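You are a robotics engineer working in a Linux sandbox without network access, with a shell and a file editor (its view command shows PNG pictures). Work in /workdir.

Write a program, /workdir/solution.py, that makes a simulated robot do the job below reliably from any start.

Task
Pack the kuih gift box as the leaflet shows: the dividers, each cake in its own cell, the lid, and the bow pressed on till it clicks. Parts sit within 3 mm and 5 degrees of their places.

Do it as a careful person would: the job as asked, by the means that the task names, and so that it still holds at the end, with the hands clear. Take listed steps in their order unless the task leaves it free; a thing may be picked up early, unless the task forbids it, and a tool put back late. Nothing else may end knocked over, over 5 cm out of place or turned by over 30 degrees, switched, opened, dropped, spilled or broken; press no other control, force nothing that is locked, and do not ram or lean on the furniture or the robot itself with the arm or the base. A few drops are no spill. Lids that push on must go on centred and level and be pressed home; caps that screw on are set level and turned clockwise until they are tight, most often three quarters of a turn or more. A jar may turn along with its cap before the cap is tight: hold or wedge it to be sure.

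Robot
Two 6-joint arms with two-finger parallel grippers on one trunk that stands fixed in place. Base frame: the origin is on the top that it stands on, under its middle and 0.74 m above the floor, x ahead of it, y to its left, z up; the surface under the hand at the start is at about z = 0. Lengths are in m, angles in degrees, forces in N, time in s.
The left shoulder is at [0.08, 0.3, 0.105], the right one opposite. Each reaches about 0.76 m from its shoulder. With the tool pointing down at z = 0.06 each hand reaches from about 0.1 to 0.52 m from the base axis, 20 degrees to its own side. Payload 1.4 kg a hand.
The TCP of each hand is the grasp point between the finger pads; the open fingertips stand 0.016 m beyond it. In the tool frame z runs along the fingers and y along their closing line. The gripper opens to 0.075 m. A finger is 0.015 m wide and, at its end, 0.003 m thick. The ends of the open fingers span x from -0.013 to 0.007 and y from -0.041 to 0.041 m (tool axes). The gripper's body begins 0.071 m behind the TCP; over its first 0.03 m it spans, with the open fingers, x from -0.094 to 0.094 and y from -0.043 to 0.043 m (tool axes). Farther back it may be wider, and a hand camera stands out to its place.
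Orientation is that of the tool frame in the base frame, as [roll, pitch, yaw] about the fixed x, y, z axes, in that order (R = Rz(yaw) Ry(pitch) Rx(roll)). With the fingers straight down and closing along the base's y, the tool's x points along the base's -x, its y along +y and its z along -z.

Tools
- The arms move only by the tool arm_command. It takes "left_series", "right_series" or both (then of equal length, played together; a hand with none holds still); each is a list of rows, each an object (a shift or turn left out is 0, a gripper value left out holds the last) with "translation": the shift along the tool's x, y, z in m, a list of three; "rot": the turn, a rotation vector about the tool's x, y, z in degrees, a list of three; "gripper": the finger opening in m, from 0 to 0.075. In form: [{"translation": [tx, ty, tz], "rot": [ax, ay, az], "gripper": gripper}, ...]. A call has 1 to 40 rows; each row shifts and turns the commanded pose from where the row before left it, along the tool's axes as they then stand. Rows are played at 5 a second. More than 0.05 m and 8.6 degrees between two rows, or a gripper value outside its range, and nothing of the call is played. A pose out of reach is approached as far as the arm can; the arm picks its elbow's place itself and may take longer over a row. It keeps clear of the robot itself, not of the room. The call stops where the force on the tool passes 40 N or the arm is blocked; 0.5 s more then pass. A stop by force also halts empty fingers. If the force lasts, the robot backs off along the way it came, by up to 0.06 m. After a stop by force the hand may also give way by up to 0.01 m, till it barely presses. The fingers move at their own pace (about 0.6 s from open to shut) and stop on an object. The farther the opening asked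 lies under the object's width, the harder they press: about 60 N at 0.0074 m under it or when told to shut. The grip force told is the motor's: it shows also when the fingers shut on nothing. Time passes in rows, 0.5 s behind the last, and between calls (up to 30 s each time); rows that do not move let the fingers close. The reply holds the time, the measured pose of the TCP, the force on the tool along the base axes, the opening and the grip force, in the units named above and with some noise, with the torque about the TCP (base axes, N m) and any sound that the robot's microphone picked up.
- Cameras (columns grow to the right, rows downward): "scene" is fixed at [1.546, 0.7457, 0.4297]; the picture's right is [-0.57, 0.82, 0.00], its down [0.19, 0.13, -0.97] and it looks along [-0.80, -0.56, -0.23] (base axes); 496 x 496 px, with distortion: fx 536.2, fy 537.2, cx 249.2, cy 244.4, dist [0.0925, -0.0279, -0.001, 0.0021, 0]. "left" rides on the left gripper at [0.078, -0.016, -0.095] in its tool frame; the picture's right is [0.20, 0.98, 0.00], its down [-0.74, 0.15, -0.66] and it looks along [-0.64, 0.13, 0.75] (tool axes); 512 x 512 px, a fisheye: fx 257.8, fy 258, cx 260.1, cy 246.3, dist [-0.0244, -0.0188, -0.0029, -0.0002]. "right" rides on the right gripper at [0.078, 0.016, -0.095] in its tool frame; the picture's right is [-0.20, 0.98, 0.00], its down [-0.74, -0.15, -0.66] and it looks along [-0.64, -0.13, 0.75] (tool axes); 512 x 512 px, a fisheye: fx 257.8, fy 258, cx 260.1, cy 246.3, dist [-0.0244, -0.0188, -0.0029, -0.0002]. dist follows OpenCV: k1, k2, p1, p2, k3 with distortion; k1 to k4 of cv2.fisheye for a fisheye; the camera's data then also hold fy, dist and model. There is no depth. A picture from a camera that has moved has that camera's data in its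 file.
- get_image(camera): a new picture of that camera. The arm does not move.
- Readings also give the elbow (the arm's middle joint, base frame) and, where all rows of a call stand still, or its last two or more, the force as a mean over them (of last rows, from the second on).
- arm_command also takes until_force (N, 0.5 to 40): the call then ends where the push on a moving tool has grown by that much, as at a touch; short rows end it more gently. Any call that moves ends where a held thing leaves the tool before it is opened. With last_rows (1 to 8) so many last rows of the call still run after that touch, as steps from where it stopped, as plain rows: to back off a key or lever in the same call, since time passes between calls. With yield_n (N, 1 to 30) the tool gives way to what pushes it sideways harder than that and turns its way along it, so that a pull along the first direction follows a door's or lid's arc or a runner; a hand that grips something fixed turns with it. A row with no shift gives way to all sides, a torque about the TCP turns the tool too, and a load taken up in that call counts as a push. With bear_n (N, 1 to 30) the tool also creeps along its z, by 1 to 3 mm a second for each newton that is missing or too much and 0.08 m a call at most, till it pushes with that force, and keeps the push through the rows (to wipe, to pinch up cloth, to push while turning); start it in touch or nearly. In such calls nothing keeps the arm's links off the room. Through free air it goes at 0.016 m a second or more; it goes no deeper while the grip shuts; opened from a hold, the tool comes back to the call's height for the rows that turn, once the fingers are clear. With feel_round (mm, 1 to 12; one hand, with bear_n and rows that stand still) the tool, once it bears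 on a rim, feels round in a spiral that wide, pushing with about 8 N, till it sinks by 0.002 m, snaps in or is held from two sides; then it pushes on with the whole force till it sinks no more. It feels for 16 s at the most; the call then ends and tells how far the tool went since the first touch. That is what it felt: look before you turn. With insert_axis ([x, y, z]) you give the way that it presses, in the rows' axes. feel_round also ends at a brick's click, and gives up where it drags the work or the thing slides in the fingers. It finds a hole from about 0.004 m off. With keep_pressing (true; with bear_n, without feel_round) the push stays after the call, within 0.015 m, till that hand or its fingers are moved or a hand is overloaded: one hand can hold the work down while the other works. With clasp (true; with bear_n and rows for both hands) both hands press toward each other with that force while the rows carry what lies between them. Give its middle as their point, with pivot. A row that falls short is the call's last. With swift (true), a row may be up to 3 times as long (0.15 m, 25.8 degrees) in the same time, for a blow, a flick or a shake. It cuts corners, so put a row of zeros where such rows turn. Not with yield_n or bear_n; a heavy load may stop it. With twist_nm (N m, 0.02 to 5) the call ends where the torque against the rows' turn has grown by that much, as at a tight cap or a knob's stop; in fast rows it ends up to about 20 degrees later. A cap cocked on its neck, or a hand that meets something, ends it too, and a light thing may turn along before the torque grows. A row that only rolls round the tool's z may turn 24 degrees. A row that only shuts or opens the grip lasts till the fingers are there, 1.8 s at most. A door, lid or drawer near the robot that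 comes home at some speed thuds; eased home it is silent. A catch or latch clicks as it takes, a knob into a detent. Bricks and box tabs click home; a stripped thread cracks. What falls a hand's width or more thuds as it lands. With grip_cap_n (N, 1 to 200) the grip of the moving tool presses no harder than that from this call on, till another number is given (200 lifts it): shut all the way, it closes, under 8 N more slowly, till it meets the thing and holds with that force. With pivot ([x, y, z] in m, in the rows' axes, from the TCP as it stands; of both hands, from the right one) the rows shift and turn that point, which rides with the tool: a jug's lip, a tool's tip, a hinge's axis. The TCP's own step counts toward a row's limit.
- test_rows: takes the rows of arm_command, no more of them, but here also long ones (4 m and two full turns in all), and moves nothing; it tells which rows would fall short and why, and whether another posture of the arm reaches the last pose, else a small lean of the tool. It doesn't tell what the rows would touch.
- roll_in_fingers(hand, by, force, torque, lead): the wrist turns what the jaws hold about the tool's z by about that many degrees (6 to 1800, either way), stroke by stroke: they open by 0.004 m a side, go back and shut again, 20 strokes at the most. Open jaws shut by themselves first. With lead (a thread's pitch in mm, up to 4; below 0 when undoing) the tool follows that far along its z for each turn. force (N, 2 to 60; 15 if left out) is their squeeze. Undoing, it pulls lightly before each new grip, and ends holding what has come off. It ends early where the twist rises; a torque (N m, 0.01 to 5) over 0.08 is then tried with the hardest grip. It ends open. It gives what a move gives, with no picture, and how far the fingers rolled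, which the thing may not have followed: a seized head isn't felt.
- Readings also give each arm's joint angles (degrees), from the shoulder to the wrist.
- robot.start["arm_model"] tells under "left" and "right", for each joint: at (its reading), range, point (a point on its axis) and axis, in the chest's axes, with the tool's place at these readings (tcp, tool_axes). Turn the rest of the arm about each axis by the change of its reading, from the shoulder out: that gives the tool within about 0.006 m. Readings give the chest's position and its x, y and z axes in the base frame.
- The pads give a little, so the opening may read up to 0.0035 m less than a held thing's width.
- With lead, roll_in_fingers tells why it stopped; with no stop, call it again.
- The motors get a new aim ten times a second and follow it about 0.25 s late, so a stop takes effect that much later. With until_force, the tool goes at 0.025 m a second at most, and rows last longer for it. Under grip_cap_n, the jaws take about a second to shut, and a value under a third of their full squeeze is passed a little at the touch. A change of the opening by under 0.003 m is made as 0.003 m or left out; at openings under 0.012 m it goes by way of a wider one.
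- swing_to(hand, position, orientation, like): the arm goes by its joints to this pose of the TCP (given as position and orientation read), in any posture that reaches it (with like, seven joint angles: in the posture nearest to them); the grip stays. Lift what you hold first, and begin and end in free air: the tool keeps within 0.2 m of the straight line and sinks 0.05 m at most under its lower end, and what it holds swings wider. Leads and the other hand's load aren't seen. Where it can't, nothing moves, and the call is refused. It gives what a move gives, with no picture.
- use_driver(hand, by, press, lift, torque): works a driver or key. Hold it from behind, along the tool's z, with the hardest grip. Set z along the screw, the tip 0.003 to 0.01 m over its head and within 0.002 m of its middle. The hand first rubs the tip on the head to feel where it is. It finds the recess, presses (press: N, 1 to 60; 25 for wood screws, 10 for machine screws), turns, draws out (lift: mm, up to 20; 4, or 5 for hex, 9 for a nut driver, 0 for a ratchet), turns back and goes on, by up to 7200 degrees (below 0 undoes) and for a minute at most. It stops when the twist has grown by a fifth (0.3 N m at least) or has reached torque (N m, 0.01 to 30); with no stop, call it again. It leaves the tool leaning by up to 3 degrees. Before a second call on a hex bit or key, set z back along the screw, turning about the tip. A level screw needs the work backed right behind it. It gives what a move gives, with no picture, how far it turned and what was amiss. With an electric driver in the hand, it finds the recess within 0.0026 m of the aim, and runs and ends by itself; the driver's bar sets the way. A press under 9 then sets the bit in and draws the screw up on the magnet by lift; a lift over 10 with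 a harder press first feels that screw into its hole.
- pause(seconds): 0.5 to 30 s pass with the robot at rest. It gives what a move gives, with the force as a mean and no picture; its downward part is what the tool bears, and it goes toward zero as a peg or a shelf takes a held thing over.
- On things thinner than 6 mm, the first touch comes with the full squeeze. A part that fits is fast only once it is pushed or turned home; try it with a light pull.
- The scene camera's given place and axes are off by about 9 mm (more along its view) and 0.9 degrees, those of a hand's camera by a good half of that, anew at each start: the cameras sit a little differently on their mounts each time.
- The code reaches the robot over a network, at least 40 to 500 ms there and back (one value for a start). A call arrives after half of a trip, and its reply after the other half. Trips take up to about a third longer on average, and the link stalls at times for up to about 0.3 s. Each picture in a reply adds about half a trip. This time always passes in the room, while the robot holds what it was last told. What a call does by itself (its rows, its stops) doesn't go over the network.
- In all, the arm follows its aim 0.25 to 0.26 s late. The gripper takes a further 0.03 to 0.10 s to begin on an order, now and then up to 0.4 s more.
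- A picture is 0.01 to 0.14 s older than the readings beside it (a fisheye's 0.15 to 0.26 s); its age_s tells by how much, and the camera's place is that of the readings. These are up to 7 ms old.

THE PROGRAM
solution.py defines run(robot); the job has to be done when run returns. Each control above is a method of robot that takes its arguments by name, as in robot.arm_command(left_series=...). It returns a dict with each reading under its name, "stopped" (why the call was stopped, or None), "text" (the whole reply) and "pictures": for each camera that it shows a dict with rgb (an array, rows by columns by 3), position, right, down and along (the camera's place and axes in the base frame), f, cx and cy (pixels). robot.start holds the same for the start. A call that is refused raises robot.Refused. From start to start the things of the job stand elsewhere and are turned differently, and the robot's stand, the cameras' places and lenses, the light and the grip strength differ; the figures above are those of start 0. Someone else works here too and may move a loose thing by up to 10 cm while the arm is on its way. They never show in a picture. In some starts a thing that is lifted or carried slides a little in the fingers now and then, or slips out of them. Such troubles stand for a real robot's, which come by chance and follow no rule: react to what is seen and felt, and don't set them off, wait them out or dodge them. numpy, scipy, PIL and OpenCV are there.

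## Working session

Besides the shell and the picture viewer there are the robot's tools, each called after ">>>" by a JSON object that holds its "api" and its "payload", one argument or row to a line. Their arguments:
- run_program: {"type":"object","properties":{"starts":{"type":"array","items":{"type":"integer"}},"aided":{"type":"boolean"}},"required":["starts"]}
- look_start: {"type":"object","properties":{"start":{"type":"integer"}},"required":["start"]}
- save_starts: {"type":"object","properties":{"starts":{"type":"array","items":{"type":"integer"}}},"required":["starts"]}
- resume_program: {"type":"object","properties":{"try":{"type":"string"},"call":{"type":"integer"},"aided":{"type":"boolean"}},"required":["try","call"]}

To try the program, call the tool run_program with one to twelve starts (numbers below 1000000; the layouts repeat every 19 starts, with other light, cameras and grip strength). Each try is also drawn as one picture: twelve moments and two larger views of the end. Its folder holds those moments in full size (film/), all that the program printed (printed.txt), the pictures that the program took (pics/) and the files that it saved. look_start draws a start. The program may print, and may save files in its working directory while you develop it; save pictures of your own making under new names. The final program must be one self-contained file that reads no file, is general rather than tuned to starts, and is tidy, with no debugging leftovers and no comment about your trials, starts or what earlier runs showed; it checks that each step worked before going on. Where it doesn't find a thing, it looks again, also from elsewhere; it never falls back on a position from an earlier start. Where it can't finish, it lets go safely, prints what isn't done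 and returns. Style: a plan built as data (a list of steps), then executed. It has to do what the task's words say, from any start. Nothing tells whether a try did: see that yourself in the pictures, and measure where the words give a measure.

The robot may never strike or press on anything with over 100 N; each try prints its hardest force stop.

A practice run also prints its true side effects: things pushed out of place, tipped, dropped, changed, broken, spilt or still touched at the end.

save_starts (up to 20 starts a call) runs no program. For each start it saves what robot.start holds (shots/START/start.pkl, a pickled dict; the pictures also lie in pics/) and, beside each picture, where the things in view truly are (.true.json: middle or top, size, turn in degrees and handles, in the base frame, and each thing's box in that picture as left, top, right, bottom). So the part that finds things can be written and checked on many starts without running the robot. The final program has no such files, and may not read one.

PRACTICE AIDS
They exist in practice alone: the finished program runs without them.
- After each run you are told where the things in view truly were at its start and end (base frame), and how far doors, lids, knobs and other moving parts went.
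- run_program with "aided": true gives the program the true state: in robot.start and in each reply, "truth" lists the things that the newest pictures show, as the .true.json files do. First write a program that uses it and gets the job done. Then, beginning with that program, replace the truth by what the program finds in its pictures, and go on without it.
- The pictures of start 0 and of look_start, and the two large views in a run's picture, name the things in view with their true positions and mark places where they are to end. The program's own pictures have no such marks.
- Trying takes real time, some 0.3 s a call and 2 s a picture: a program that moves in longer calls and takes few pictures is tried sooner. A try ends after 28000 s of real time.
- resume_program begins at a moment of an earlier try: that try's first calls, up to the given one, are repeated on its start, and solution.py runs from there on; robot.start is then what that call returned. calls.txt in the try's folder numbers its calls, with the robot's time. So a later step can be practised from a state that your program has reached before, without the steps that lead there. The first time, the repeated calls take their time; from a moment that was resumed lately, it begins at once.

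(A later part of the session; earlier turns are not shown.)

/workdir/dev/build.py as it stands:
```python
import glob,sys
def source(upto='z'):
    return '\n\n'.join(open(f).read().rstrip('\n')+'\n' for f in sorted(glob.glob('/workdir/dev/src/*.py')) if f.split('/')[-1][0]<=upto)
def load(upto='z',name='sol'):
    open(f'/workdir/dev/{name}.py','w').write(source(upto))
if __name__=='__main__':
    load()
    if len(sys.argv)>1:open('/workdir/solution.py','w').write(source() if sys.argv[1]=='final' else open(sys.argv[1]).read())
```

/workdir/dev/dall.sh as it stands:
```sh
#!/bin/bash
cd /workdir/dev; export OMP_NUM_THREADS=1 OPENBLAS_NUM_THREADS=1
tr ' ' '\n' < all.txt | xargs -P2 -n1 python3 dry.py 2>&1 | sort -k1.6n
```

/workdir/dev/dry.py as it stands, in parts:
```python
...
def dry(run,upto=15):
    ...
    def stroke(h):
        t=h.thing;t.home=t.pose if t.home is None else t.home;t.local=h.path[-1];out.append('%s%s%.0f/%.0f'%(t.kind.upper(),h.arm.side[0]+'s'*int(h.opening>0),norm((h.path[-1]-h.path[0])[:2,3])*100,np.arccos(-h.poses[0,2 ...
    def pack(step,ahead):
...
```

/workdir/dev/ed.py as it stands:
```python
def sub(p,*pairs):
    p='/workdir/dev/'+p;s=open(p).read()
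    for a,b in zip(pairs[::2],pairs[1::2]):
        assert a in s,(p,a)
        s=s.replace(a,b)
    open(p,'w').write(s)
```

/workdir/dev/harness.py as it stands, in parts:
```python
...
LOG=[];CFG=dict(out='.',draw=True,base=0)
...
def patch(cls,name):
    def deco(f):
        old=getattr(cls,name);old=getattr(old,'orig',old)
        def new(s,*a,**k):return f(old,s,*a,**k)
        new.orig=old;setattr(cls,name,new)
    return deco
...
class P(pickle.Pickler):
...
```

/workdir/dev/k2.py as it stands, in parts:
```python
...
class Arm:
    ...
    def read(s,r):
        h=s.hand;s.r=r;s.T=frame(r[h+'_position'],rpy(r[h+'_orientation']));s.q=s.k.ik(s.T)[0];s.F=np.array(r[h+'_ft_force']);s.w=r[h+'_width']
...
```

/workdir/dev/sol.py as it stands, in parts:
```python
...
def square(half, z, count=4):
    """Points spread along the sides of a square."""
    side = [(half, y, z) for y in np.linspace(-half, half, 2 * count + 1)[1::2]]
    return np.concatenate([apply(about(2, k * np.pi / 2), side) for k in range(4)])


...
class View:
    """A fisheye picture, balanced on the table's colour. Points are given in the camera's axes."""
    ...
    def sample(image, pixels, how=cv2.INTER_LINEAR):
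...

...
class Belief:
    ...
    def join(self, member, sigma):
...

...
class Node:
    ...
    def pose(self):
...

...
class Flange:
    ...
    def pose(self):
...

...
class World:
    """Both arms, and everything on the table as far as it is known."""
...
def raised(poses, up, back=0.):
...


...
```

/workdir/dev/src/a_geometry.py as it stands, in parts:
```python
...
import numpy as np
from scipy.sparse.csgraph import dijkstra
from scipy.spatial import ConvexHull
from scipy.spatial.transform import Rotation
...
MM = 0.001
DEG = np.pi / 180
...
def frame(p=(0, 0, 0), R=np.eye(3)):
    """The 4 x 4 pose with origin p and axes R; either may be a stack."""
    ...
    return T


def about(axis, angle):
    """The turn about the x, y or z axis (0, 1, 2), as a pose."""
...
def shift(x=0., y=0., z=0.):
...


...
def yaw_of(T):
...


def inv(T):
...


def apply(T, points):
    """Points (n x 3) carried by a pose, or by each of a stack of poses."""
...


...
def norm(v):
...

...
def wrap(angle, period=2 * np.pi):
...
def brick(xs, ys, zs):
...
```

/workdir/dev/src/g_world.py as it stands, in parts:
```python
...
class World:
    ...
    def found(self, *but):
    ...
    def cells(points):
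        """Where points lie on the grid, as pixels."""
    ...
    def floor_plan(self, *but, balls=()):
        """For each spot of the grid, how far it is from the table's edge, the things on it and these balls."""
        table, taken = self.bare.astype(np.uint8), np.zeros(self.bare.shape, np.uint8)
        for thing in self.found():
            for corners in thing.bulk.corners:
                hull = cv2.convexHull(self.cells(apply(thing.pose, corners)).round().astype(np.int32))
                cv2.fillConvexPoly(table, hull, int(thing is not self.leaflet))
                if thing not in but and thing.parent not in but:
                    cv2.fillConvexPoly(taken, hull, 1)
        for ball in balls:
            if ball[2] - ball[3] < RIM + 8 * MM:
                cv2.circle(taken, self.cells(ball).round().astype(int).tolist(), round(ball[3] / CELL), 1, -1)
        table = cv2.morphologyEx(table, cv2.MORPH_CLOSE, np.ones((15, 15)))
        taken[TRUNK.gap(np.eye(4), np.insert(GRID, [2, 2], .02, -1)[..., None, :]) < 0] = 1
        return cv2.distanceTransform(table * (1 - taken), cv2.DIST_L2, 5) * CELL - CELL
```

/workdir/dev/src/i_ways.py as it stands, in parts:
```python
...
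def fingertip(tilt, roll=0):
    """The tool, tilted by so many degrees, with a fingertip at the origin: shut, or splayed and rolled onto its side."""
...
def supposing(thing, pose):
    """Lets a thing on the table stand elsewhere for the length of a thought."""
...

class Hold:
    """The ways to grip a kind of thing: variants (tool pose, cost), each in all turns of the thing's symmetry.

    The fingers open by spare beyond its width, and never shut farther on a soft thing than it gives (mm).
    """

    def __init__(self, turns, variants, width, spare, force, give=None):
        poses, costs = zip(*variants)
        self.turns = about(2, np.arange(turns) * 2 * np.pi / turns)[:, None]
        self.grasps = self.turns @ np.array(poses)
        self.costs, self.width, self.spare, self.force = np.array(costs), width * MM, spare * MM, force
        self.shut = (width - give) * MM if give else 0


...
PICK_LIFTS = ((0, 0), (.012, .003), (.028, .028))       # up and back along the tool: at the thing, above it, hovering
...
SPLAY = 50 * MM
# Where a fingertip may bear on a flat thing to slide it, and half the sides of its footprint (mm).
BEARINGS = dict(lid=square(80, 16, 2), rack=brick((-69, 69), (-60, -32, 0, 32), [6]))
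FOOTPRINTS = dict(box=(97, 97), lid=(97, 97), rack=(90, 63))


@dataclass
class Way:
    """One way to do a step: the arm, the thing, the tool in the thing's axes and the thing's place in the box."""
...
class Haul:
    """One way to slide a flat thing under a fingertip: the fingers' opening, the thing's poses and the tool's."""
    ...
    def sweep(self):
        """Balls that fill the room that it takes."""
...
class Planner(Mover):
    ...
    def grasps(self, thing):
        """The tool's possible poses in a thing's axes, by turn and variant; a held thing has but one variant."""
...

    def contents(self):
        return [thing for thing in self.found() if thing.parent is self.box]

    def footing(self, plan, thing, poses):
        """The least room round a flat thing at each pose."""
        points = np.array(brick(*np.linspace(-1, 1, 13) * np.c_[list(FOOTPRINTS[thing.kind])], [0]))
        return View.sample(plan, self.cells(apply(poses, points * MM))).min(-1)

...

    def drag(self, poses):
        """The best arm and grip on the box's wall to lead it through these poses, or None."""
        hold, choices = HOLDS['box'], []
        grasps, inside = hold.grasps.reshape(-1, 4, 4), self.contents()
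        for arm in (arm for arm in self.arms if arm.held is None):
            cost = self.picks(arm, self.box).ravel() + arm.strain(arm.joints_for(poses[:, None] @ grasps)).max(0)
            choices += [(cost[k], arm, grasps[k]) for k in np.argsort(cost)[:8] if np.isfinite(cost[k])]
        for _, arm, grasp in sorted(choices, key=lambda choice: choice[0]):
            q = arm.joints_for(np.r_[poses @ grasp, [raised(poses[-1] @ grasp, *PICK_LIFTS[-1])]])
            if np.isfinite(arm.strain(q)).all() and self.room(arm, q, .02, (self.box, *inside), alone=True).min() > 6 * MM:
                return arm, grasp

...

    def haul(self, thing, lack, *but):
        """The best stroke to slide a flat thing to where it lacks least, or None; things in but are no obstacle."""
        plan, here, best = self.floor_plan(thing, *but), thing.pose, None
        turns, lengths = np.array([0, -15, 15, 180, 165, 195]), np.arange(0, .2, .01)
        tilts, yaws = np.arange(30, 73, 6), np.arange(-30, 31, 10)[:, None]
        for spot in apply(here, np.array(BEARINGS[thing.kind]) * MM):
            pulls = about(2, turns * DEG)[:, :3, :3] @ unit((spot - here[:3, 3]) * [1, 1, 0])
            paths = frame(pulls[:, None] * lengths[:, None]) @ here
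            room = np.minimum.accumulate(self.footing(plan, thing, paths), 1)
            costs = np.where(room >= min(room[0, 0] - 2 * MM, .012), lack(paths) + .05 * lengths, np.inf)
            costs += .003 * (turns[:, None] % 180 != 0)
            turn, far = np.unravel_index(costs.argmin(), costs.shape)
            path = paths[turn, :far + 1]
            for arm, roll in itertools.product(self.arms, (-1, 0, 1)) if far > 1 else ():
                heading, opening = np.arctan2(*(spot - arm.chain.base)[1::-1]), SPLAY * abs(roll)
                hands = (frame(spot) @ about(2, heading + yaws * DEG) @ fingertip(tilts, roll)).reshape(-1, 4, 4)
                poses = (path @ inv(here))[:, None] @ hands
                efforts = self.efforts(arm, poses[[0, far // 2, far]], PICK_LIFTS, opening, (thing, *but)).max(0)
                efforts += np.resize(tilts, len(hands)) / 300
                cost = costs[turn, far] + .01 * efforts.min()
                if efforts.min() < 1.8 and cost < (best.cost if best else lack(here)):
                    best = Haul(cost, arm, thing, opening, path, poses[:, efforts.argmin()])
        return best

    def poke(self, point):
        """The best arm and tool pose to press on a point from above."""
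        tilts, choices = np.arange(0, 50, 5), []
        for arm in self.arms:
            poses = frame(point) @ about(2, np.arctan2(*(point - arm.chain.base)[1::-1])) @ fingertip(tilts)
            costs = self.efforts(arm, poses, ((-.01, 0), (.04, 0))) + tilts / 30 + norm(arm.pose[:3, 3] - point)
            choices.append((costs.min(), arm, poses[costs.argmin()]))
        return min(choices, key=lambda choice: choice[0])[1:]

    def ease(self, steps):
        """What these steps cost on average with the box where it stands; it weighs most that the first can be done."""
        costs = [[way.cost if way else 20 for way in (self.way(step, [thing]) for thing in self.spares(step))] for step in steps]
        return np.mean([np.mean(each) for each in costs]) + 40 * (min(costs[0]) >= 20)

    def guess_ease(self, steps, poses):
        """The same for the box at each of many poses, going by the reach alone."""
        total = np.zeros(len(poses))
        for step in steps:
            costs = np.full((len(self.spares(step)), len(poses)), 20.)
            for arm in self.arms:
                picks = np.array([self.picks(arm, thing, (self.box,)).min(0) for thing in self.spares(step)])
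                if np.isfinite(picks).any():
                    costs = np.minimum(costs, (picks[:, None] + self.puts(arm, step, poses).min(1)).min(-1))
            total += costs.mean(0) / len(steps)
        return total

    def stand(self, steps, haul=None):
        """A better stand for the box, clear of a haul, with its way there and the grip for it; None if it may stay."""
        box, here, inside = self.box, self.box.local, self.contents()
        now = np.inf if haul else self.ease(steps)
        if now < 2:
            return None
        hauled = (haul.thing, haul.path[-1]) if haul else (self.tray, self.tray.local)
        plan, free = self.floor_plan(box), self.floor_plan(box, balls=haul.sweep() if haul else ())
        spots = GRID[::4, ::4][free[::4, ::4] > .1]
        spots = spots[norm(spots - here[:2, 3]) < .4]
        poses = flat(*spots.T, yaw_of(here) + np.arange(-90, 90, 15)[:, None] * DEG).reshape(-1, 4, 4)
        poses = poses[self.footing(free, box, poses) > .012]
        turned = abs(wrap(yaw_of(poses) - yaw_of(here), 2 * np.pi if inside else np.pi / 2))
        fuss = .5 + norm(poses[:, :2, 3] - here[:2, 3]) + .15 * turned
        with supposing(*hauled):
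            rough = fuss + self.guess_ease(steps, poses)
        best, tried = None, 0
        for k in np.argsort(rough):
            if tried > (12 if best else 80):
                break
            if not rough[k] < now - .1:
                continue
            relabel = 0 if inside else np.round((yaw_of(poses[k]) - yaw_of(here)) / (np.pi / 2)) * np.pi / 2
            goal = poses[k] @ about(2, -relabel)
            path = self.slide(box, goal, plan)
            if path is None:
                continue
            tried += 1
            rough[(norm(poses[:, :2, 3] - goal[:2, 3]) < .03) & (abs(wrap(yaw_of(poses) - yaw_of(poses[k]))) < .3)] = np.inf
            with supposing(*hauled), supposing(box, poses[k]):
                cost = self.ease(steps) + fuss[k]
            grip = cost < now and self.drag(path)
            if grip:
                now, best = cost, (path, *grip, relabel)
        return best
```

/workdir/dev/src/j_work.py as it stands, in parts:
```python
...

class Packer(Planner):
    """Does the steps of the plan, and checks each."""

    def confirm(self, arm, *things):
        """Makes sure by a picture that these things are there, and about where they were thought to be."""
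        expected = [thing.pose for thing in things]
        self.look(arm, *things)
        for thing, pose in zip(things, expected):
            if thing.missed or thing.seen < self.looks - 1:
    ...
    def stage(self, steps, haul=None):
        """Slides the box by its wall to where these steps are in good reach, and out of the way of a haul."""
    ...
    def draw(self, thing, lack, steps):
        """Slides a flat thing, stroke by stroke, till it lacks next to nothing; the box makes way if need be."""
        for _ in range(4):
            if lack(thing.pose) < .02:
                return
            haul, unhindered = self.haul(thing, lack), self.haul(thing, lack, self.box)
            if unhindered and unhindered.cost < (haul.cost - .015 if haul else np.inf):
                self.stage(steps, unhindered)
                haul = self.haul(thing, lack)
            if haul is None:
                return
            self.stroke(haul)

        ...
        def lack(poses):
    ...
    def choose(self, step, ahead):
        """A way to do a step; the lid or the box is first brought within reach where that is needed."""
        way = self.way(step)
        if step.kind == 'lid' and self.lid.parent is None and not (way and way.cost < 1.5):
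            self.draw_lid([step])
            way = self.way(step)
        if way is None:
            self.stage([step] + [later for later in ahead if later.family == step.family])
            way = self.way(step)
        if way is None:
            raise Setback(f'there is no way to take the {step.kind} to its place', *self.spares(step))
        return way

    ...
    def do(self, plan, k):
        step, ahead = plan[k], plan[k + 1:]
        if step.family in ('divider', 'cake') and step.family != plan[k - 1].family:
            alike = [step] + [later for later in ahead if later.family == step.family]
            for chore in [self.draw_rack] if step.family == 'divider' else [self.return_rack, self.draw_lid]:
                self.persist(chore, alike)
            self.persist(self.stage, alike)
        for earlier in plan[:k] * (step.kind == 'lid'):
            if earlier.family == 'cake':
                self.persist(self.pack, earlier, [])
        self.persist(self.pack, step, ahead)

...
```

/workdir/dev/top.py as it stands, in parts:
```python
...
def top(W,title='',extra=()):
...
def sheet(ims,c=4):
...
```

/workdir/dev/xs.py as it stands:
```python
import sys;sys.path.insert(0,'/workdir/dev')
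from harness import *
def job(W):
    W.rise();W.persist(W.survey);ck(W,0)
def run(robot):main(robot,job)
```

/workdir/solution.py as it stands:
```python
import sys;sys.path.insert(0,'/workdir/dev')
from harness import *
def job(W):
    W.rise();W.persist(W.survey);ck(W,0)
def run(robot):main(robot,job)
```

```bash
cd /workdir/dev; cat > /tmp/p.py <<'E'
import re
from ed import sub
s=open('src/i_ways.py').read()
a=s.index("    def haul(self, thing, lack, *but):");b=s.index("    def poke(self, point):")
s=s[:a]+'''    def touches(self, thing, but):
        """For each arm and opening, the tool poses that have a fingertip on a flat thing, and their costs."""
        spots, touches = apply(thing.pose, np.array(BEARINGS[thing.kind]) * MM), []
        tilts, yaws = np.arange(30, 73, 6), np.arange(-30, 31, 10)[:, None, None]
        for arm, roll in itertools.product(self.arms, (-1, 0, 1)):
            headings = np.arctan2(*(spots - arm.chain.base).T[1::-1]) + yaws * DEG
            poses = (frame(spots) @ about(2, headings) @ fingertip(tilts, roll)[:, None]).reshape(-1, 4, 4)
            costs = self.efforts(arm, raised(poses, 6 * MM), PICK_LIFTS, SPLAY * abs(roll), but) + poses[:, 2, 2] / 3
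            best = np.argsort(costs)[:min(60, (costs < 1.8).sum())]
            touches += [(arm, SPLAY * abs(roll), poses[best], costs[best])] * (len(best) > 0)
        return touches

    def haul(self, thing, lack, *but):
        """The best stroke to slide a flat thing to where it lacks least, or None; things in but are no obstacle."""
        but, lengths = [*but, *self.contents(*but)], np.arange(0, .21, .01)
        moves = about(2, np.arange(0, 360, 10) * DEG)[:, None, :3, 0] * lengths[:, None]
        paths = frame(moves) @ thing.pose
        room = np.minimum.accumulate(self.footing(self.floor_plan(thing, *but), thing, paths), 1)
        costs = np.where(room >= min(room[0, 0] - 2 * MM, .012), lack(paths) + .05 * lengths, np.inf)
        touches, but = self.touches(thing, but), [thing, *self.contents(thing), *but]
        while touches and costs.min() < lack(thing.pose) - .01:
            turn, far = np.unravel_index(costs.argmin(), costs.shape)
            hauls = []
            for arm, opening, starts, efforts in touches:
                poses = frame(moves[turn, :far + 1, None]) @ starts
                efforts = np.maximum(efforts, self.efforts(arm, poses[[far // 2, far]], PICK_LIFTS, opening, but).max(0))
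                hauls.append(Haul(efforts.min(), arm, thing, opening, paths[turn, :far + 1], poses[:, efforts.argmin()]))
            best = min(hauls, key=lambda haul: haul.cost)
            if best.cost < 1.8:
                return best
            costs[max(turn - 1, 0):turn + 2, max(far - 1, 0):] = np.inf

'''+s[b:]
open('src/i_ways.py','w').write(s)
sub('src/i_ways.py','''    def contents(self):
        return [thing for thing in self.found() if thing.parent is self.box]
''','''    def contents(self, *holders):
        return [thing for thing in self.found() if thing.parent in holders]
''',
"grasps, inside = hold.grasps.reshape(-1, 4, 4), self.contents()","grasps, inside = hold.grasps.reshape(-1, 4, 4), self.contents(self.box)",
"box, here, inside = self.box, self.box.local, self.contents()","box, here, inside = self.box, self.box.local, self.contents(self.box)",
"return np.mean([np.mean(each) for each in costs]) + 40 * (min(costs[0]) >= 20)","return shares(steps) @ [np.mean(each) for each in costs] + 40 * (min(costs[0]) >= 20)",
'''        for step in steps:
            costs = np.full''','''        for step, share in zip(steps, shares(steps)):
            costs = np.full''',
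"total += costs.mean(0) / len(steps)","total += share * costs.mean(0)",
'''class Hold:
''','''def shares(steps):
    """Weights for these steps by which each family of parts counts the same."""
    families = [step.family for step in steps]
    return np.array([1 / families.count(family) / len(set(families)) for family in families])


class Hold:
''',
"BEARINGS = dict(lid=square(80, 16, 2),","BEARINGS = dict(lid=square(78, 16, 3),")
sub('src/j_work.py',"if unhindered and unhindered.cost < (haul.cost - .015 if haul else np.inf):","if unhindered and lack(unhindered.path[-1]) < (lack(haul.path[-1]) - .015 if haul else np.inf):",
"self.stage([step] + [later for later in ahead if later.family == step.family])","self.stage(batch([step, *ahead]))",
"alike = [step] + [later for later in ahead if later.family == step.family]","alike = batch(plan[k:])",
'''class Packer(Planner):''','''def batch(steps):
    """The steps to be done with the box in one place: the dividers, or else all that are left."""
    return [step for step in steps if step.family == 'divider'] or steps


class Packer(Planner):''')
sub('src/g_world.py','''        table, taken = self.bare.astype(np.uint8), np.zeros(self.bare.shape, np.uint8)
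        for thing in self.found():
            for corners in thing.bulk.corners:
                hull = cv2.convexHull(self.cells(apply(thing.pose, corners)).round().astype(np.int32))
                cv2.fillConvexPoly(table, hull, int(thing is not self.leaflet))
                if thing not in but and thing.parent not in but:
                    cv2.fillConvexPoly(taken, hull, 1)
''','''        def fill(image, points):
            return cv2.fillConvexPoly(image, cv2.convexHull(self.cells(points).round().astype(np.int32)), 1)

        standing = [apply(thing.pose, thing.bulk.corners[0]) for thing in self.found() if thing.parent is None]
        table = cv2.dilate(fill(np.zeros(self.bare.shape, np.uint8), np.concatenate(standing)), np.ones((9, 9))) | self.bare
        taken = np.zeros_like(table)
        for thing in self.found(*but):
            for corners in thing.bulk.corners * (thing.parent not in but):
                fill(taken, apply(thing.pose, corners))
''')
sub('dry.py',"out.append('%s%s%.0f/%.0f'%(t.kind.upper()","out.append('%s%s%.0f/%.0f'%(t.kind.upper()")
E
python3 /tmp/p.py; python3 build.py xs.py; time ./dall.sh
```

```text
start0 RACKls9/60 BOXr(45,-3) l41:1.2 l41:1.4 l41:1.3 l41:1.4 RACKl8/48 LIDrs2/66 BOXl(45,11) LIDrs3/60 . . . . . . l20:2.5 . . FAIL there is no way to take the lid to its place 17s
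start1 l10:0.4 l20:0.4 l20:0.6 l20:0.6 . . . . . . . . . l32:1.0 l20:0.6 1s
start2 r0:0.6 r0:2.2 r10:0.6 r10:0.7 . . . . . . r35:2.7 . . r18:0.6 r20:0.6 1s
start3 BOXl(36,19) RACKl4/48 l46:1.5 l46:1.5 l41:1.3 l41:1.4 RACKl3/48 LIDrs6/54 BOXl(33,19) . . . . . . r35:3.0 . . FAIL there is no way to take the lid to its place 13s
start4 BOXl(45,-1) l53:2.6 l53:2.7 l46:5.0 BOXr(45,-13) l53:2.6 LIDrs4/60 . . . . . . . . . FAIL there is no way to take the lid to its place 7s
start5 RACKls6/48 l35:1.0 l41:1.0 l35:1.4 l35:2.1 RACKls5/48 LIDr9/48 BOXl(43,9) . . . . . . r35:3.2 . . r38:1.4 l20:0.8 17s
start6 BOXr(45,23) l41:1.2 l41:1.3 l41:1.3 l41:1.4 . . . . . . . . . FAIL there is no way to take the lid to its place 5s
start7 l20:0.5 l20:0.5 l28:0.6 l28:0.6 LIDls11/54 . . . . . . l20:2.6 . . l38:1.5 l28:0.9 2s
start8 l20:0.5 l20:0.5 l28:0.6 l28:0.6 . . . . . . . . . l25:0.7 l20:0.5 1s
start9 BOXl(36,28) RACKls12/60 l41:1.4 l41:1.5 l41:1.3 l41:1.4 RACKls11/60 . . . . . . . . . l38:1.4 l35:1.2 6s
start10 RACKls11/66 BOXl(48,26) l35:1.0 l35:1.0 l35:1.1 l41:1.2 RACKls10/48 LIDr12/48 . . . . . . . . . FAIL there is no way to take the lid to its place 10s
start11 RACKls13/60 BOXl(53,-3) l41:1.1 l41:1.3 l41:1.3 l46:1.7 RACKls12/60 LIDrs17/54 BOXl(48,26) . . . . . . . . . FAIL there is no way to take the lid to its place 14s
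start12 RACKls7/66 l41:1.0 l35:1.1 l41:1.6 BOXl(45,23) l41:1.2 RACKls6/48 LIDr8/48 . . . . . . . . . FAIL there is no way to take the lid to its place 5s
start13 RACKl9/48 l41:1.1 l41:1.1 l35:1.1 l35:1.3 RACKl8/48 . . l35:2.6 . . . . . . FAIL there is no way to take the lid to its place 4s
start14 RACKl4/48 l35:0.8 l35:0.8 l35:1.1 l35:1.3 RACKl3/48 LIDrs12/72 BOXl(43,19) LIDr9/48 . . . . . . . . . r44:2.0 l35:1.3 16s
start15 RACKl13/48 l35:1.0 l41:1.2 l35:1.1 l50:2.2 RACKl12/48 LIDr9/48 BOXl(48,21) . . . . . . . . . FAIL there is no way to take the lid to its place 12s
start16 r20:0.7 r35:1.1 r20:0.7 r28:0.8 . . . . . . . . . r25:0.9 r20:0.7 1s
start17 RACKl6/48 l41:1.4 l41:1.5 l35:1.0 l35:1.2 RACKl5/48 LIDrs4/60 LIDr11/48 . . r35:3.2 . . . . . . r38:1.5 r35:1.2 4s
start18 l20:0.4 l20:0.4 l28:0.7 l28:0.7 LIDls10/54 . . . . . . . . . l38:1.4 l20:0.6 2sTraceback (most recent call last):
  File "/tmp/p.py", line 2, in <module>
    from ed import sub
ModuleNotFoundError: No module named 'ed'

real	1m14.386s
user	2m23.781s
sys	0m3.360s
```

```bash
cd /workdir/dev; python3 - < /tmp/p.py && python3 build.py xs.py && time ./dall.sh | sed 's/ \. \. \./ …/g; s/there is no way to take the/no way/; s/ to its place//'
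```

```text
The rack could not be put back.
The rack could not be put back.
start0 RACKl8/48 BOXr(45,-3) l41:1.2 l41:1.4 l41:1.3 l41:1.5 RACKl6/48 BOXl(45,9) LIDr16/54 … … l20:2.6 . . r38:1.5 l42:1.6 17s
start1 l10:0.4 l20:0.4 l20:0.6 l20:0.6 … … … l32:1.0 l20:0.6 1s
start2 r0:0.6 r0:2.2 r10:0.6 r10:0.7 … … r35:2.7 . . r18:0.6 r20:0.6 1s
start3 BOXl(38,26) RACKl7/48 l41:1.1 l35:1.1 l35:1.1 l35:1.1 RACKl6/48 LIDr6/48 BOXl(33,19) … … r35:3.0 . . FAIL no way lid 27s
start4 BOXl(45,-1) RACKl6/48 l41:1.3 l46:1.5 l41:1.3 l41:1.6 RACKl5/48 BOXl(45,7) LIDrs15/60 … … … r38:1.6 l28:1.1 15s
start5 RACKl6/48 l35:1.0 l35:1.1 l35:1.5 l35:2.3 RACKr6/48 LIDr4/48 LIDr5/48 . . l35:3.2 … BOXl(43,9) r35:3.2 . . r38:1.4 l20:0.8 10s
start6 BOXr(53,-10) l41:1.2 l46:1.5 l53:2.8 r55:3.3 NOBOX LIDrs9/48 NOBOX … … … NOBOX FAIL no way lid 9s
start7 l20:0.5 l20:0.5 l28:0.6 l28:0.6 LIDl11/48 … … l20:2.6 . . l38:1.5 l28:0.9 2s
start8 l20:0.5 l20:0.5 l28:0.6 l28:0.6 … … … l25:0.7 l20:0.5 2s
start9 BOXl(36,28) RACKls11/72 l41:1.5 l41:1.5 l41:1.4 l41:1.5 RACKl3/48 … … … l38:1.4 l35:1.2 4s
start10 RACKls15/66 BOXl(48,16) l35:1.2 l35:1.3 l41:1.3 l41:1.4 RACKls14/60 LIDr12/48 … … … r44:1.8 l35:1.5 7s
start11 BOXl(50,-5) RACKls12/72 l41:1.1 l35:1.0 l35:1.3 l50:2.1 BOXr(48,-13) RACKl7/48 RACKl3/48 LIDrs6/60 BOXr(53,4) LIDr7/48 LIDr4/48 . . r42:5.4 … … r38:1.7 l28:1.1 20s
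start12 NOBOX RACKl3/48 NOBOX BOXl(45,21) l41:1.9 l50:2.1 l46:1.6 l46:1.7 LIDr8/48 BOXl(41,21) … … … r44:1.9 l35:1.4 11s
start13 RACKl8/48 l41:1.1 l41:1.2 l35:1.2 l41:1.4 RACKl5/48 LIDr8/48 . . l35:2.6 … … FAIL no way lid 14s
start14 RACKl4/48 l35:0.8 l35:0.8 l35:1.0 l35:1.3 RACKl3/48 BOXl(48,7) LIDr19/54 … … … r32:1.3 r35:1.1 11s
start15 RACKl14/48 l35:1.1 l41:1.3 l35:1.1 l50:2.2 RACKl4/48 RACKl2/48 BOXl(45,-8) RACKl3/48 LIDr8/42 … … … r38:1.4 r20:0.6 13s
start16 r20:0.7 r35:1.1 r20:0.7 r28:0.8 … … … r25:0.9 r20:0.7 1s
start17 RACKl5/48 l41:1.4 l41:1.6 l35:1.1 l41:1.3 RACKl4/48 BOXl(43,9) LIDrs14/54 … … … r38:1.6 r35:1.2 19s
start18 l20:0.4 l20:0.4 l28:0.7 l28:0.7 LIDl8/42 … … … l38:1.6 l20:0.6 2s
real	1m40.424s
user	3m6.461s
sys	0m6.855s
```

```bash
cd /workdir/dev; python3 - <<'E'
from ed import sub
sub('src/i_ways.py','''            best = np.argsort(costs)[:min(60, (costs < 1.8).sum())]
            touches += [(arm, SPLAY * abs(roll), poses[best], costs[best])] * (len(best) > 0)
''','''            able = costs < 1.8
            touches += [(arm, SPLAY * abs(roll), poses[able], costs[able])] * int(able.any())
''','''            for arm, opening, starts, efforts in touches:
                poses = frame(moves[turn, :far + 1, None]) @ starts
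                efforts = np.maximum(efforts, self.efforts(arm, poses[[far // 2, far]], PICK_LIFTS, opening, but).max(0))
''','''            for arm, opening, starts, efforts in touches:
                some = np.argsort(efforts + self.efforts(arm, frame(moves[turn, far]) @ starts, PICK_LIFTS))[:50]
                poses = frame(moves[turn, :far + 1, None]) @ starts[some]
                efforts = efforts[some] / 2 + self.efforts(arm, poses[[far // 2, far]], PICK_LIFTS, opening, but).max(0) / 2
''',"if best.cost < 1.8:","if best.cost < 1.5:")
E
python3 build.py xs.py
cat > sdbg.py <<'E'
from top import *
import dry
ims=[]
@patch(Packer,'stand')
def _(f,W,steps,haul=None):
    C=dict(slide=0,path=0,drag=0,grip=0);G=[];sl,dr=W.slide,W.drag
    def slide(t,g,p):
        r=sl(t,g,p);C['slide']+=1;C['path']+=r is not None;G.append((g[:2,3],r is not None));return r
    def drag(p):
        r=dr(p);C['drag']+=1;C['grip']+=r is not None;return r
    W.slide,W.drag=slide,drag
    r=f(W,steps,haul);del W.slide,W.drag
    if C['slide'] or haul:
        im=top(W,'%d %s'%(len(steps),'H' if haul else ''));P=lambda p:(int(200-p[1]*S),int(315-p[0]*S))
        for p,ok in G:cv2.circle(im,P(p),2,(0,160,0) if ok else (0,0,255),-1)
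        if haul:
            for b in haul.sweep():
                if b[2]-b[3]<RIM+.008:cv2.circle(im,P(b),max(int(b[3]*S),1),(255,160,255),1)
        if r:cv2.polylines(im,[np.array([P(p) for p in apply(r[0][-1],[(.093*i,.093*j,0) for i,j in((1,1),(1,-1),(-1,-1),(-1,1))])])],1,(255,0,0),2)
        cv2.putText(im,str(list(C.values())),(100,20),0,.5,(0,0,0),1);ims.append(im)
    return r
for r in sys.argv[1:]:
    W=dry.dry(r);ims.append(top(W,'end '+r[9:]))
sheet(ims)
E
python3 sdbg.py 055_start6 055_start12 053_start3 056_start13
```

```text
start6 BOXr(53,-10) l41:1.2 l46:1.5 l53:2.8 r55:3.3 NOBOX LIDrs9/54 NOBOX . . . . . . . . . NOBOX FAIL there is no way to take the lid to its place 9s
start12 NOBOX RACKl3/48 NOBOX BOXl(45,21) l41:1.9 l50:2.1 l46:1.6 l46:1.7 LIDr8/48 BOXl(41,21) . . . . . . . . . r44:1.9 l35:1.4 11s
start3 BOXl(38,26) RACKl7/48 l41:1.1 l35:1.1 l35:1.1 l35:1.1 RACKl6/48 LIDr6/48 BOXl(33,19) . . . . . . r35:3.0 . . FAIL there is no way to take the lid to its place 27s
start13 RACKl8/48 l41:1.1 l41:1.2 l35:1.2 l41:1.4 RACKl5/48 LIDr8/48 . . l35:2.6 . . . . . . FAIL there is no way to take the lid to its place 13s
```

View /workdir/dev/v.png

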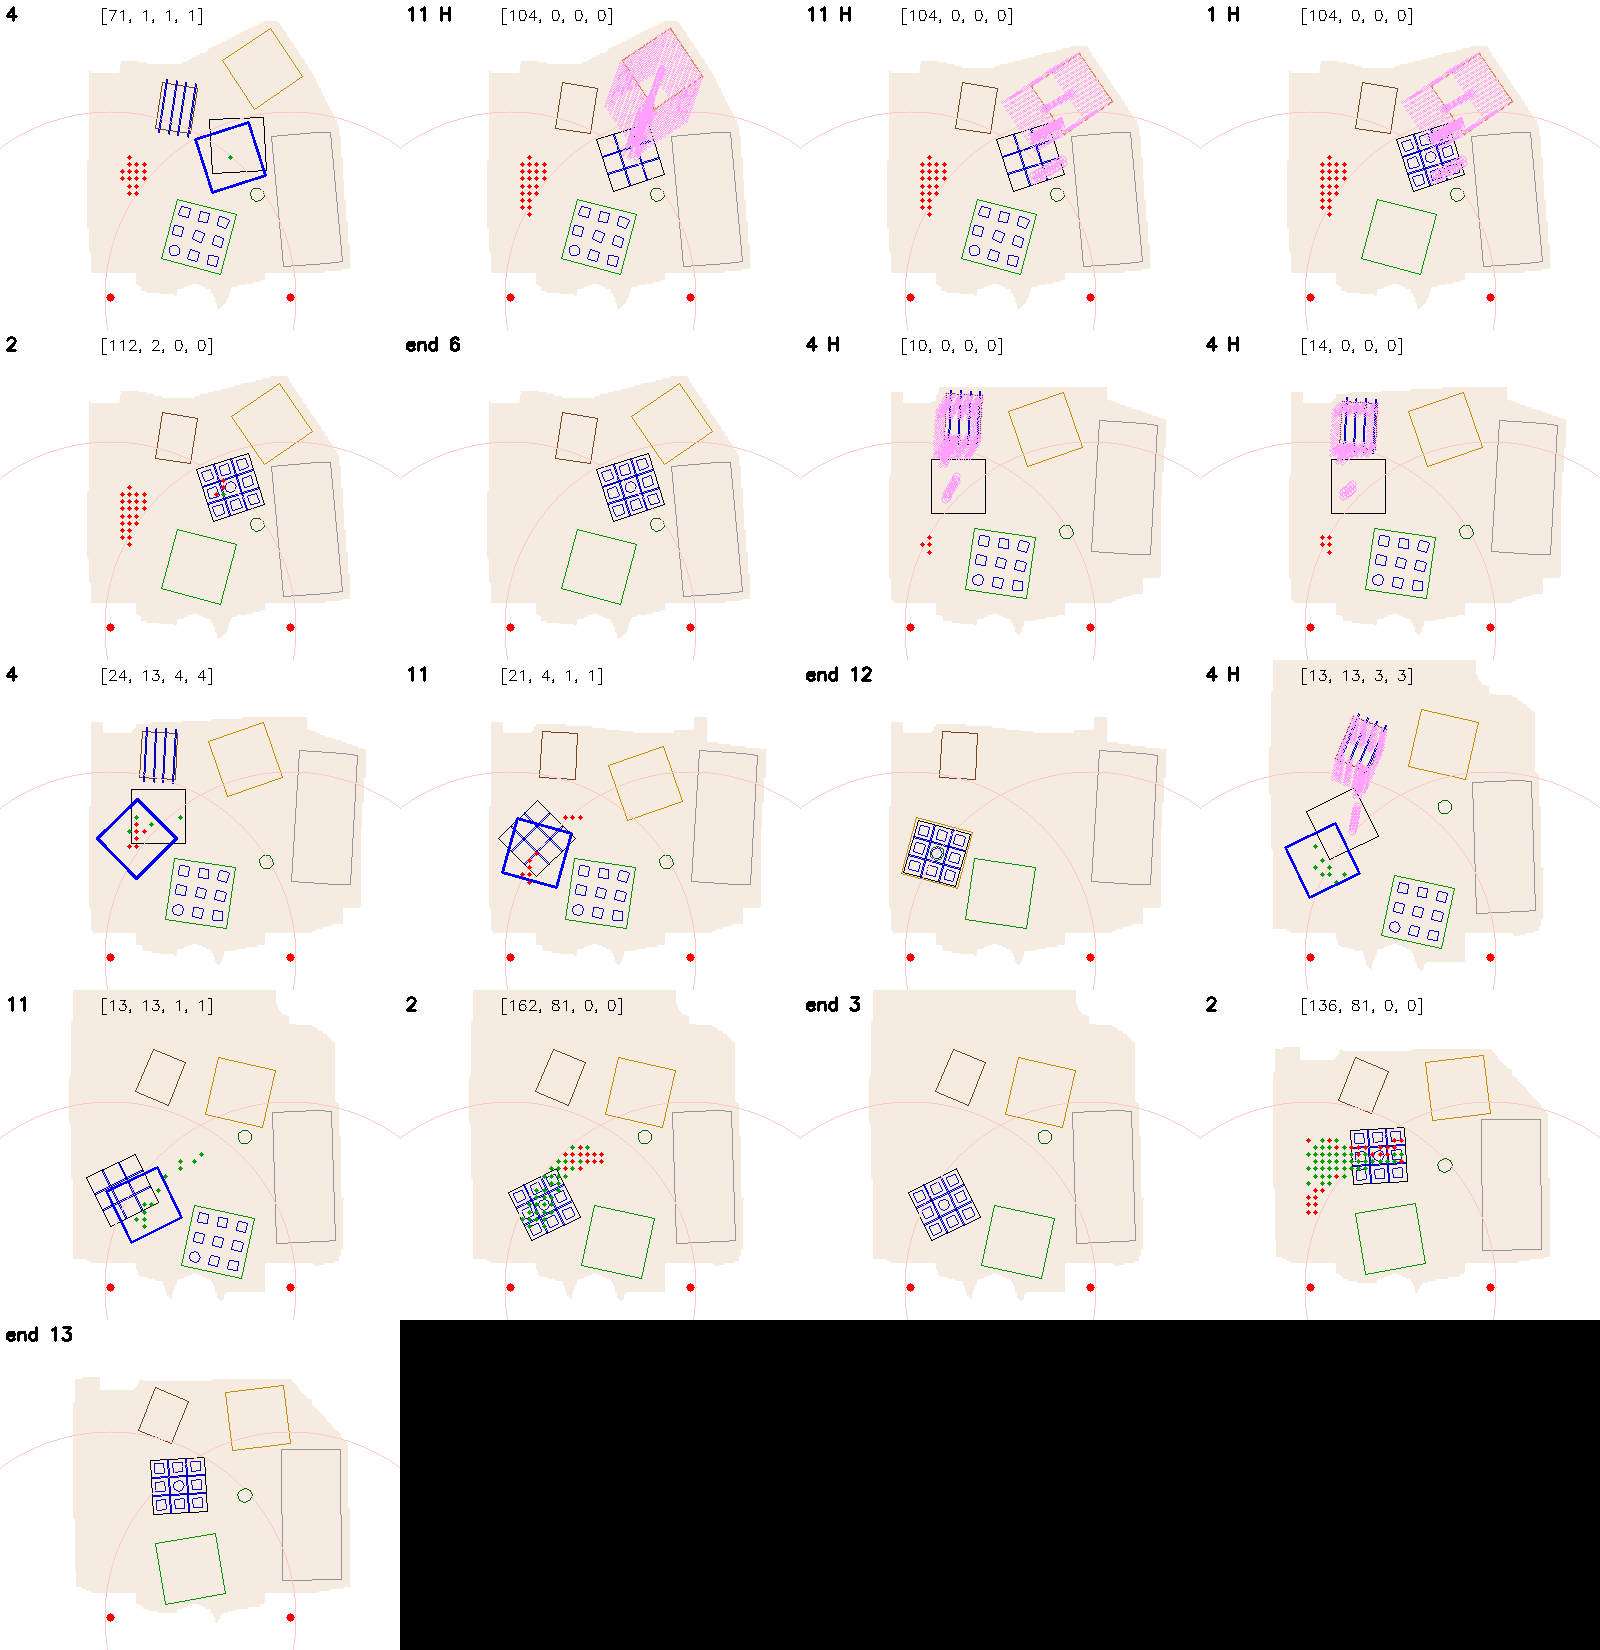

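```bash
cd /workdir/dev; cat > /tmp/p.py <<'E'
from ed import sub
s=open('src/i_ways.py').read()
def cut(a,b,new):
    global s
    i=s.index(a);j=s.index(b) if b else len(s);s=s[:i]+new+s[j:]
cut("    def footing(self","    def drag(self","")
cut("@dataclass\nclass Way:","@dataclass\nclass Way:",'''def footing(plan, thing, poses):
    """The least room round a flat thing at each pose."""
    points = np.array(brick(*np.linspace(-1, 1, 13) * np.c_[list(FOOTPRINTS[thing.kind])], [0]))
    return View.sample(plan, World.cells(apply(poses, points * MM))).min(-1)


class Slides:
    """The poses to which a flat thing can be slid over a floor plan, and how long the way to each is."""

    def __init__(self, thing, plan, turns=0):
        nodes = np.moveaxis(np.mgrid[-35:36, -35:36, -turns:turns + 1], 0, -1)
        self.nodes, self.start, self.steps = nodes.reshape(-1, 3), thing.pose, np.array([.012, .012, 7.5 * DEG])
        home, room = len(self.nodes) // 2, np.full(len(self.nodes), -1.)
        poses = self.poses(self.nodes)
        roomy = View.sample(plan, World.cells(poses[:, :3, 3])) > min(FOOTPRINTS[thing.kind]) * MM - .015
        room[roomy] = footing(plan, thing, poses[roomy])
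        free = np.flatnonzero(room >= min(max(room[home], -.015) - MM, 3 * MM))
        a, b = free[cKDTree(self.nodes[free]).query_pairs(1.8, output_type='ndarray').T]
        weights = norm((self.nodes[a] - self.nodes[b]) * self.steps * [1, 1, .15]) * (1 + 3 * np.exp(-(room[a] + room[b]) / .015))
        self.lengths, self.before = dijkstra(csr_matrix((weights, (a, b)), room.shape * 2), False, home, True)
        self.goals = np.flatnonzero(np.isfinite(self.lengths))

    def poses(self, nodes):
        x, y, turn = (nodes * self.steps).T
        return shift(x, y) @ self.start @ about(2, turn)

    def path(self, goal):
        """The poses on the way to a goal, smoothed."""
        way = [goal]
        while self.before[way[0]] >= 0:
            way.insert(0, self.before[way[0]])
        nodes = self.nodes[np.pad(way, 2, 'edge')]
        return self.poses((nodes[:-2] + nodes[1:-1] + nodes[2:]) / 3)


''')
cut("    def haul(self","    def poke(self",'''    def haul(self, thing, lack, *but):
        """The best stroke to slide a flat thing to where it lacks least, or None; things in but are no obstacle."""
        but = [*but, *self.contents(*but)]
        slides, touches = Slides(thing, self.floor_plan(thing, *but)), self.touches(thing, but)
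        goals = slides.poses(slides.nodes[slides.goals])
        costs = lack(goals) + .06 * slides.lengths[slides.goals]
        but += [thing, *self.contents(thing)]
        for _ in range(30 * bool(touches)):
            k, hauls = costs.argmin(), []
            if costs[k] > lack(thing.pose) - .01:
                break
            path = slides.path(slides.goals[k])
            moves = path @ inv(path[0])
            for arm, opening, starts, efforts in touches:
                some = np.argsort(efforts + self.efforts(arm, moves[-1] @ starts, PICK_LIFTS))[:40]
                poses = moves[:, None] @ starts[some]
                efforts = np.maximum(efforts[some], self.efforts(arm, poses[-1], PICK_LIFTS, opening, but))
                efforts += self.efforts(arm, poses[::3], PICK_LIFTS[:1], opening, but).max(0)
                hauls.append(Haul(efforts.min(), arm, thing, opening, path, poses[:, efforts.argmin()]))
            best = min(hauls, key=lambda haul: haul.cost)
            if best.cost < 3:
                return best
            costs[norm((goals - goals[k])[:, :3, 3]) < .02] = np.inf

''')
cut("    def stand(self",None,'''    def stand(self, steps, haul=None):
        """A better stand for the box, clear of a haul, with its way there and the grip for it; None if it may stay."""
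        box, now = self.box, np.inf if haul else self.ease(steps)
        if now < 2:
            return None
        hauled = (haul.thing, haul.path[-1]) if haul else (self.tray, self.tray.local)
        slides = Slides(box, self.floor_plan(box), 12)
        goals = slides.goals[(slides.nodes[slides.goals] @ [1, 1, 0] % 2 == 0) & (slides.nodes[slides.goals, 2] % 2 == 0)]
        goals = goals[footing(self.floor_plan(box, balls=haul.sweep() if haul else ()), box, slides.poses(slides.nodes[goals])) > 5 * MM]
        labels = np.array([0] if self.contents(box) else [0, np.pi / 2])
        goals, labels = np.repeat(goals, len(labels)), np.tile(labels, len(goals))
        poses, fuss = slides.poses(slides.nodes[goals]) @ about(2, labels), .5 + slides.lengths[goals] * .7
        with supposing(*hauled):
            rough = fuss + self.guess_ease(steps, poses)
        best = None
        for tried in range(60):
            if not rough.min(initial=np.inf) < now - .1 or best and tried > 14:
                break
            k = rough.argmin()
            rough[(norm((poses - poses[k])[:, :3, 3]) < .03) & (abs(wrap(yaw_of(poses) - yaw_of(poses[k]))) < .3)] = np.inf
            with supposing(*hauled), supposing(box, poses[k]):
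                cost = self.ease(steps) + fuss[k]
            grip = cost < now and self.drag(slides.path(goals[k]))
            if grip:
                now, best = cost, (slides.path(goals[k]), *grip, labels[k])
        return best
''')
open('src/i_ways.py','w').write(s)
sub('src/a_geometry.py','from scipy.sparse.csgraph import dijkstra\nfrom scipy.spatial import ConvexHull','from scipy.sparse import csr_matrix\nfrom scipy.sparse.csgraph import dijkstra\nfrom scipy.spatial import ConvexHull, cKDTree')
E
python3 - < /tmp/p.py && python3 build.py xs.py && sed -i "s/| sort -k1.6n/| sort -k1.6n | sed 's\/ \\\\. \\\\. \\\\.\/ …\/g; s\/there is no way to take the\/no way\/; s\/ to its place\/\/'/" dall.sh && cat dall.sh && time python3 dry.py 055_start6 055_start12 053_start3 056_start13
```

```text
#!/bin/bash
cd /workdir/dev; export OMP_NUM_THREADS=1 OPENBLAS_NUM_THREADS=1
tr ' ' '\n' < all.txt | xargs -P2 -n1 python3 dry.py 2>&1 | sort -k1.6n | sed 's/ \. \. \./ …/g; s/there is no way to take the/no way/; s/ to its place//'
start6 BOXr(53,-9) l50:2.2 l41:1.3 l41:1.5 l55:3.2 NOBOX LIDr6/54 NOBOX LIDrs4/48 NOBOX . . . . . . . . r35:2.8 NOBOX FAIL there is no way to take the lid to its place 9s
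start12 BOXl(37,25) RACKl7/48 l35:1.0 l35:1.1 l35:1.2 l41:1.3 RACKl2/48 RACKl1/48 RACKl1/48 LIDr8/48 BOXl(32,22) . . . . . . . . . r38:1.6 l35:1.4 19s
start3 RACKls20/66 l35:1.0 l41:1.1 l28:0.9 l35:1.0 RACKls20/54 BOXl(34,14) LIDrs22/54 . . . . . . r35:2.8 . . l38:1.3 r28:1.0 31s
start13 RACKl8/48 l41:1.1 l41:1.1 l35:1.2 l35:1.3 RACKl6/48 RACKl1/48 LIDr19/48 . . l35:2.6 . . . . . . r38:1.5 l35:1.4 3s
real	1m2.190s
user	1m15.985s
sys	0m2.804s
```

```bash
cd /workdir/dev; cat > /tmp/p.py <<'E'
from ed import sub
sub('src/i_ways.py',"FOOTPRINTS = dict(box=(97, 97), lid=(97, 97), rack=(90, 63))","FOOTPRINTS = dict(box=(92, 92), lid=(96, 96), rack=(89, 62))",
"costs = lack(goals) + .06 * slides.lengths[slides.goals]","costs = lack(goals) + .1 * slides.lengths[slides.goals]",
'''                hauls.append(Haul(efforts.min(), arm, thing, opening, path, poses[:, efforts.argmin()]))
            best = min(hauls, key=lambda haul: haul.cost)
            if best.cost < 3:
                return best
''','''                hauls.append((efforts.min(), Haul(costs[k], arm, thing, opening, path, poses[:, efforts.argmin()])))
            effort, best = min(hauls, key=lambda choice: choice[0])
            if effort < 3:
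                return best
''')
sub('src/j_work.py',"if unhindered and lack(unhindered.path[-1]) < (lack(haul.path[-1]) - .015 if haul else np.inf):","if unhindered and unhindered.cost < (haul.cost - .015 if haul else np.inf):")
E
python3 - < /tmp/p.py && python3 build.py xs.py; cat > /tmp/q.py <<'E'
import dry
from why import *
for r in ['055_start12','055_start6']:
    W=dry.dry(r,5);print('\n'.join(l for l in LOG if l.startswith(('HAUL','STAND'))))
E
python3 - < /tmp/q.py
```

```text
start12 BOXl(40,25) RACKl7/48 l35:1.1 l35:1.1 l35:1.2 l41:1.3 RACKl2/48 RACKl1/48 RACKl1/48 LIDr8/48 BOXl(30,22) . 23s
HAUL rack 0 lack 65 left o0 cost 36 tilt 48 at [ 75.4 -32. ] by [-24.  36.] left 29 0s
HAUL rack 1 lack 65 left o0 cost 8 tilt 48 at [ 75.4 -32. ] by [-72.   0.] left 0 0s
STAND 4 left [527.4 139.5] 180 -> [395.4 247.5] -165 rel 90 6s
HAUL rack 0 lack 65 left o0 cost 8 tilt 48 at [ 75.4 -32. ] by [-72.   0.] left 0 0s
STAND 4 None 0s
HAUL rack 0 lack 62 left o0 cost 41 tilt 48 at [ 75.4 -32.2] by [24.  0.] left 38 1s
HAUL rack 1 lack 62 left o0 cost 41 tilt 48 at [ 75.3 -33.3] by [24.  0.] left 38 0s
HAUL rack 0 lack 38 left o0 cost 28 tilt 48 at [ 75.4 -32.1] by [12.  0.] left 26 0s
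HAUL rack 1 lack 38 left o0 cost 28 tilt 48 at [ 75.3 -33.2] by [12.  0.] left 26 0s
HAUL rack 0 lack 26 left o0 cost 16 tilt 48 at [ 75.4 -32.1] by [12.  0.] left 14 0s
HAUL rack 1 lack 26 left o0 cost 16 tilt 48 at [ 75.3 -33.2] by [12.  0.] left 14 0s
HAUL lid 0 lack 74 right o0 cost 9 tilt 48 at [ 84.4 -52.2] by [-84.   0.] left 0 1s
HAUL lid 1 lack 74 right o0 cost 9 tilt 48 at [ 84.4 -52.2] by [-84.   0.] left 0 0s
STAND 11 left [395.4 247.5] -75 -> [299.4 223.5] -90 rel 0 17s
start6 BOXr(53,-9) l50:2.2 l41:1.3 l41:1.5 l55:3.2 NOBOX LIDr6/54 NOBOX LIDrs4/48 NOBOX . 8s
STAND 4 right [ 565.6 -125.7] -177 -> [529.6 -89.7] -177 rel 0 2s
HAUL lid 0 lack 167 right o0 cost 114 tilt 54 at [ 59.7 -79.9] by [-60. -12.] left 106 0s
HAUL lid 1 lack 167 right o50 cost 34 tilt 54 at [ 46.2 -77.7] by [-168.   60.] left 13 0s
STAND 11 None 1s
HAUL lid 0 lack 167 right o0 cost 114 tilt 54 at [ 59.7 -79.9] by [-60. -12.] left 106 0s
HAUL lid 0 lack 106 right o50 cost 76 tilt 48 at [ -8.2 -80.7] by [-36. -24.] left 68 1s
HAUL lid 1 lack 106 right o0 cost 29 tilt 48 at [ 57.9 -80.6] by [-108.   72.] left 13 0s
STAND 11 None 0s
HAUL lid 0 lack 106 right o50 cost 76 tilt 48 at [ -8.2 -80.7] by [-36. -24.] left 68 1s
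HAUL lid 0 lack 68 None 1s
HAUL lid 1 lack 68 right o0 cost 31 tilt 48 at [ 57.2 -81.7] by [-72.  96.] left 13 1s
STAND 11 None 0s
HAUL lid 0 lack 68 None 1s
STAND 11 None 2s
```

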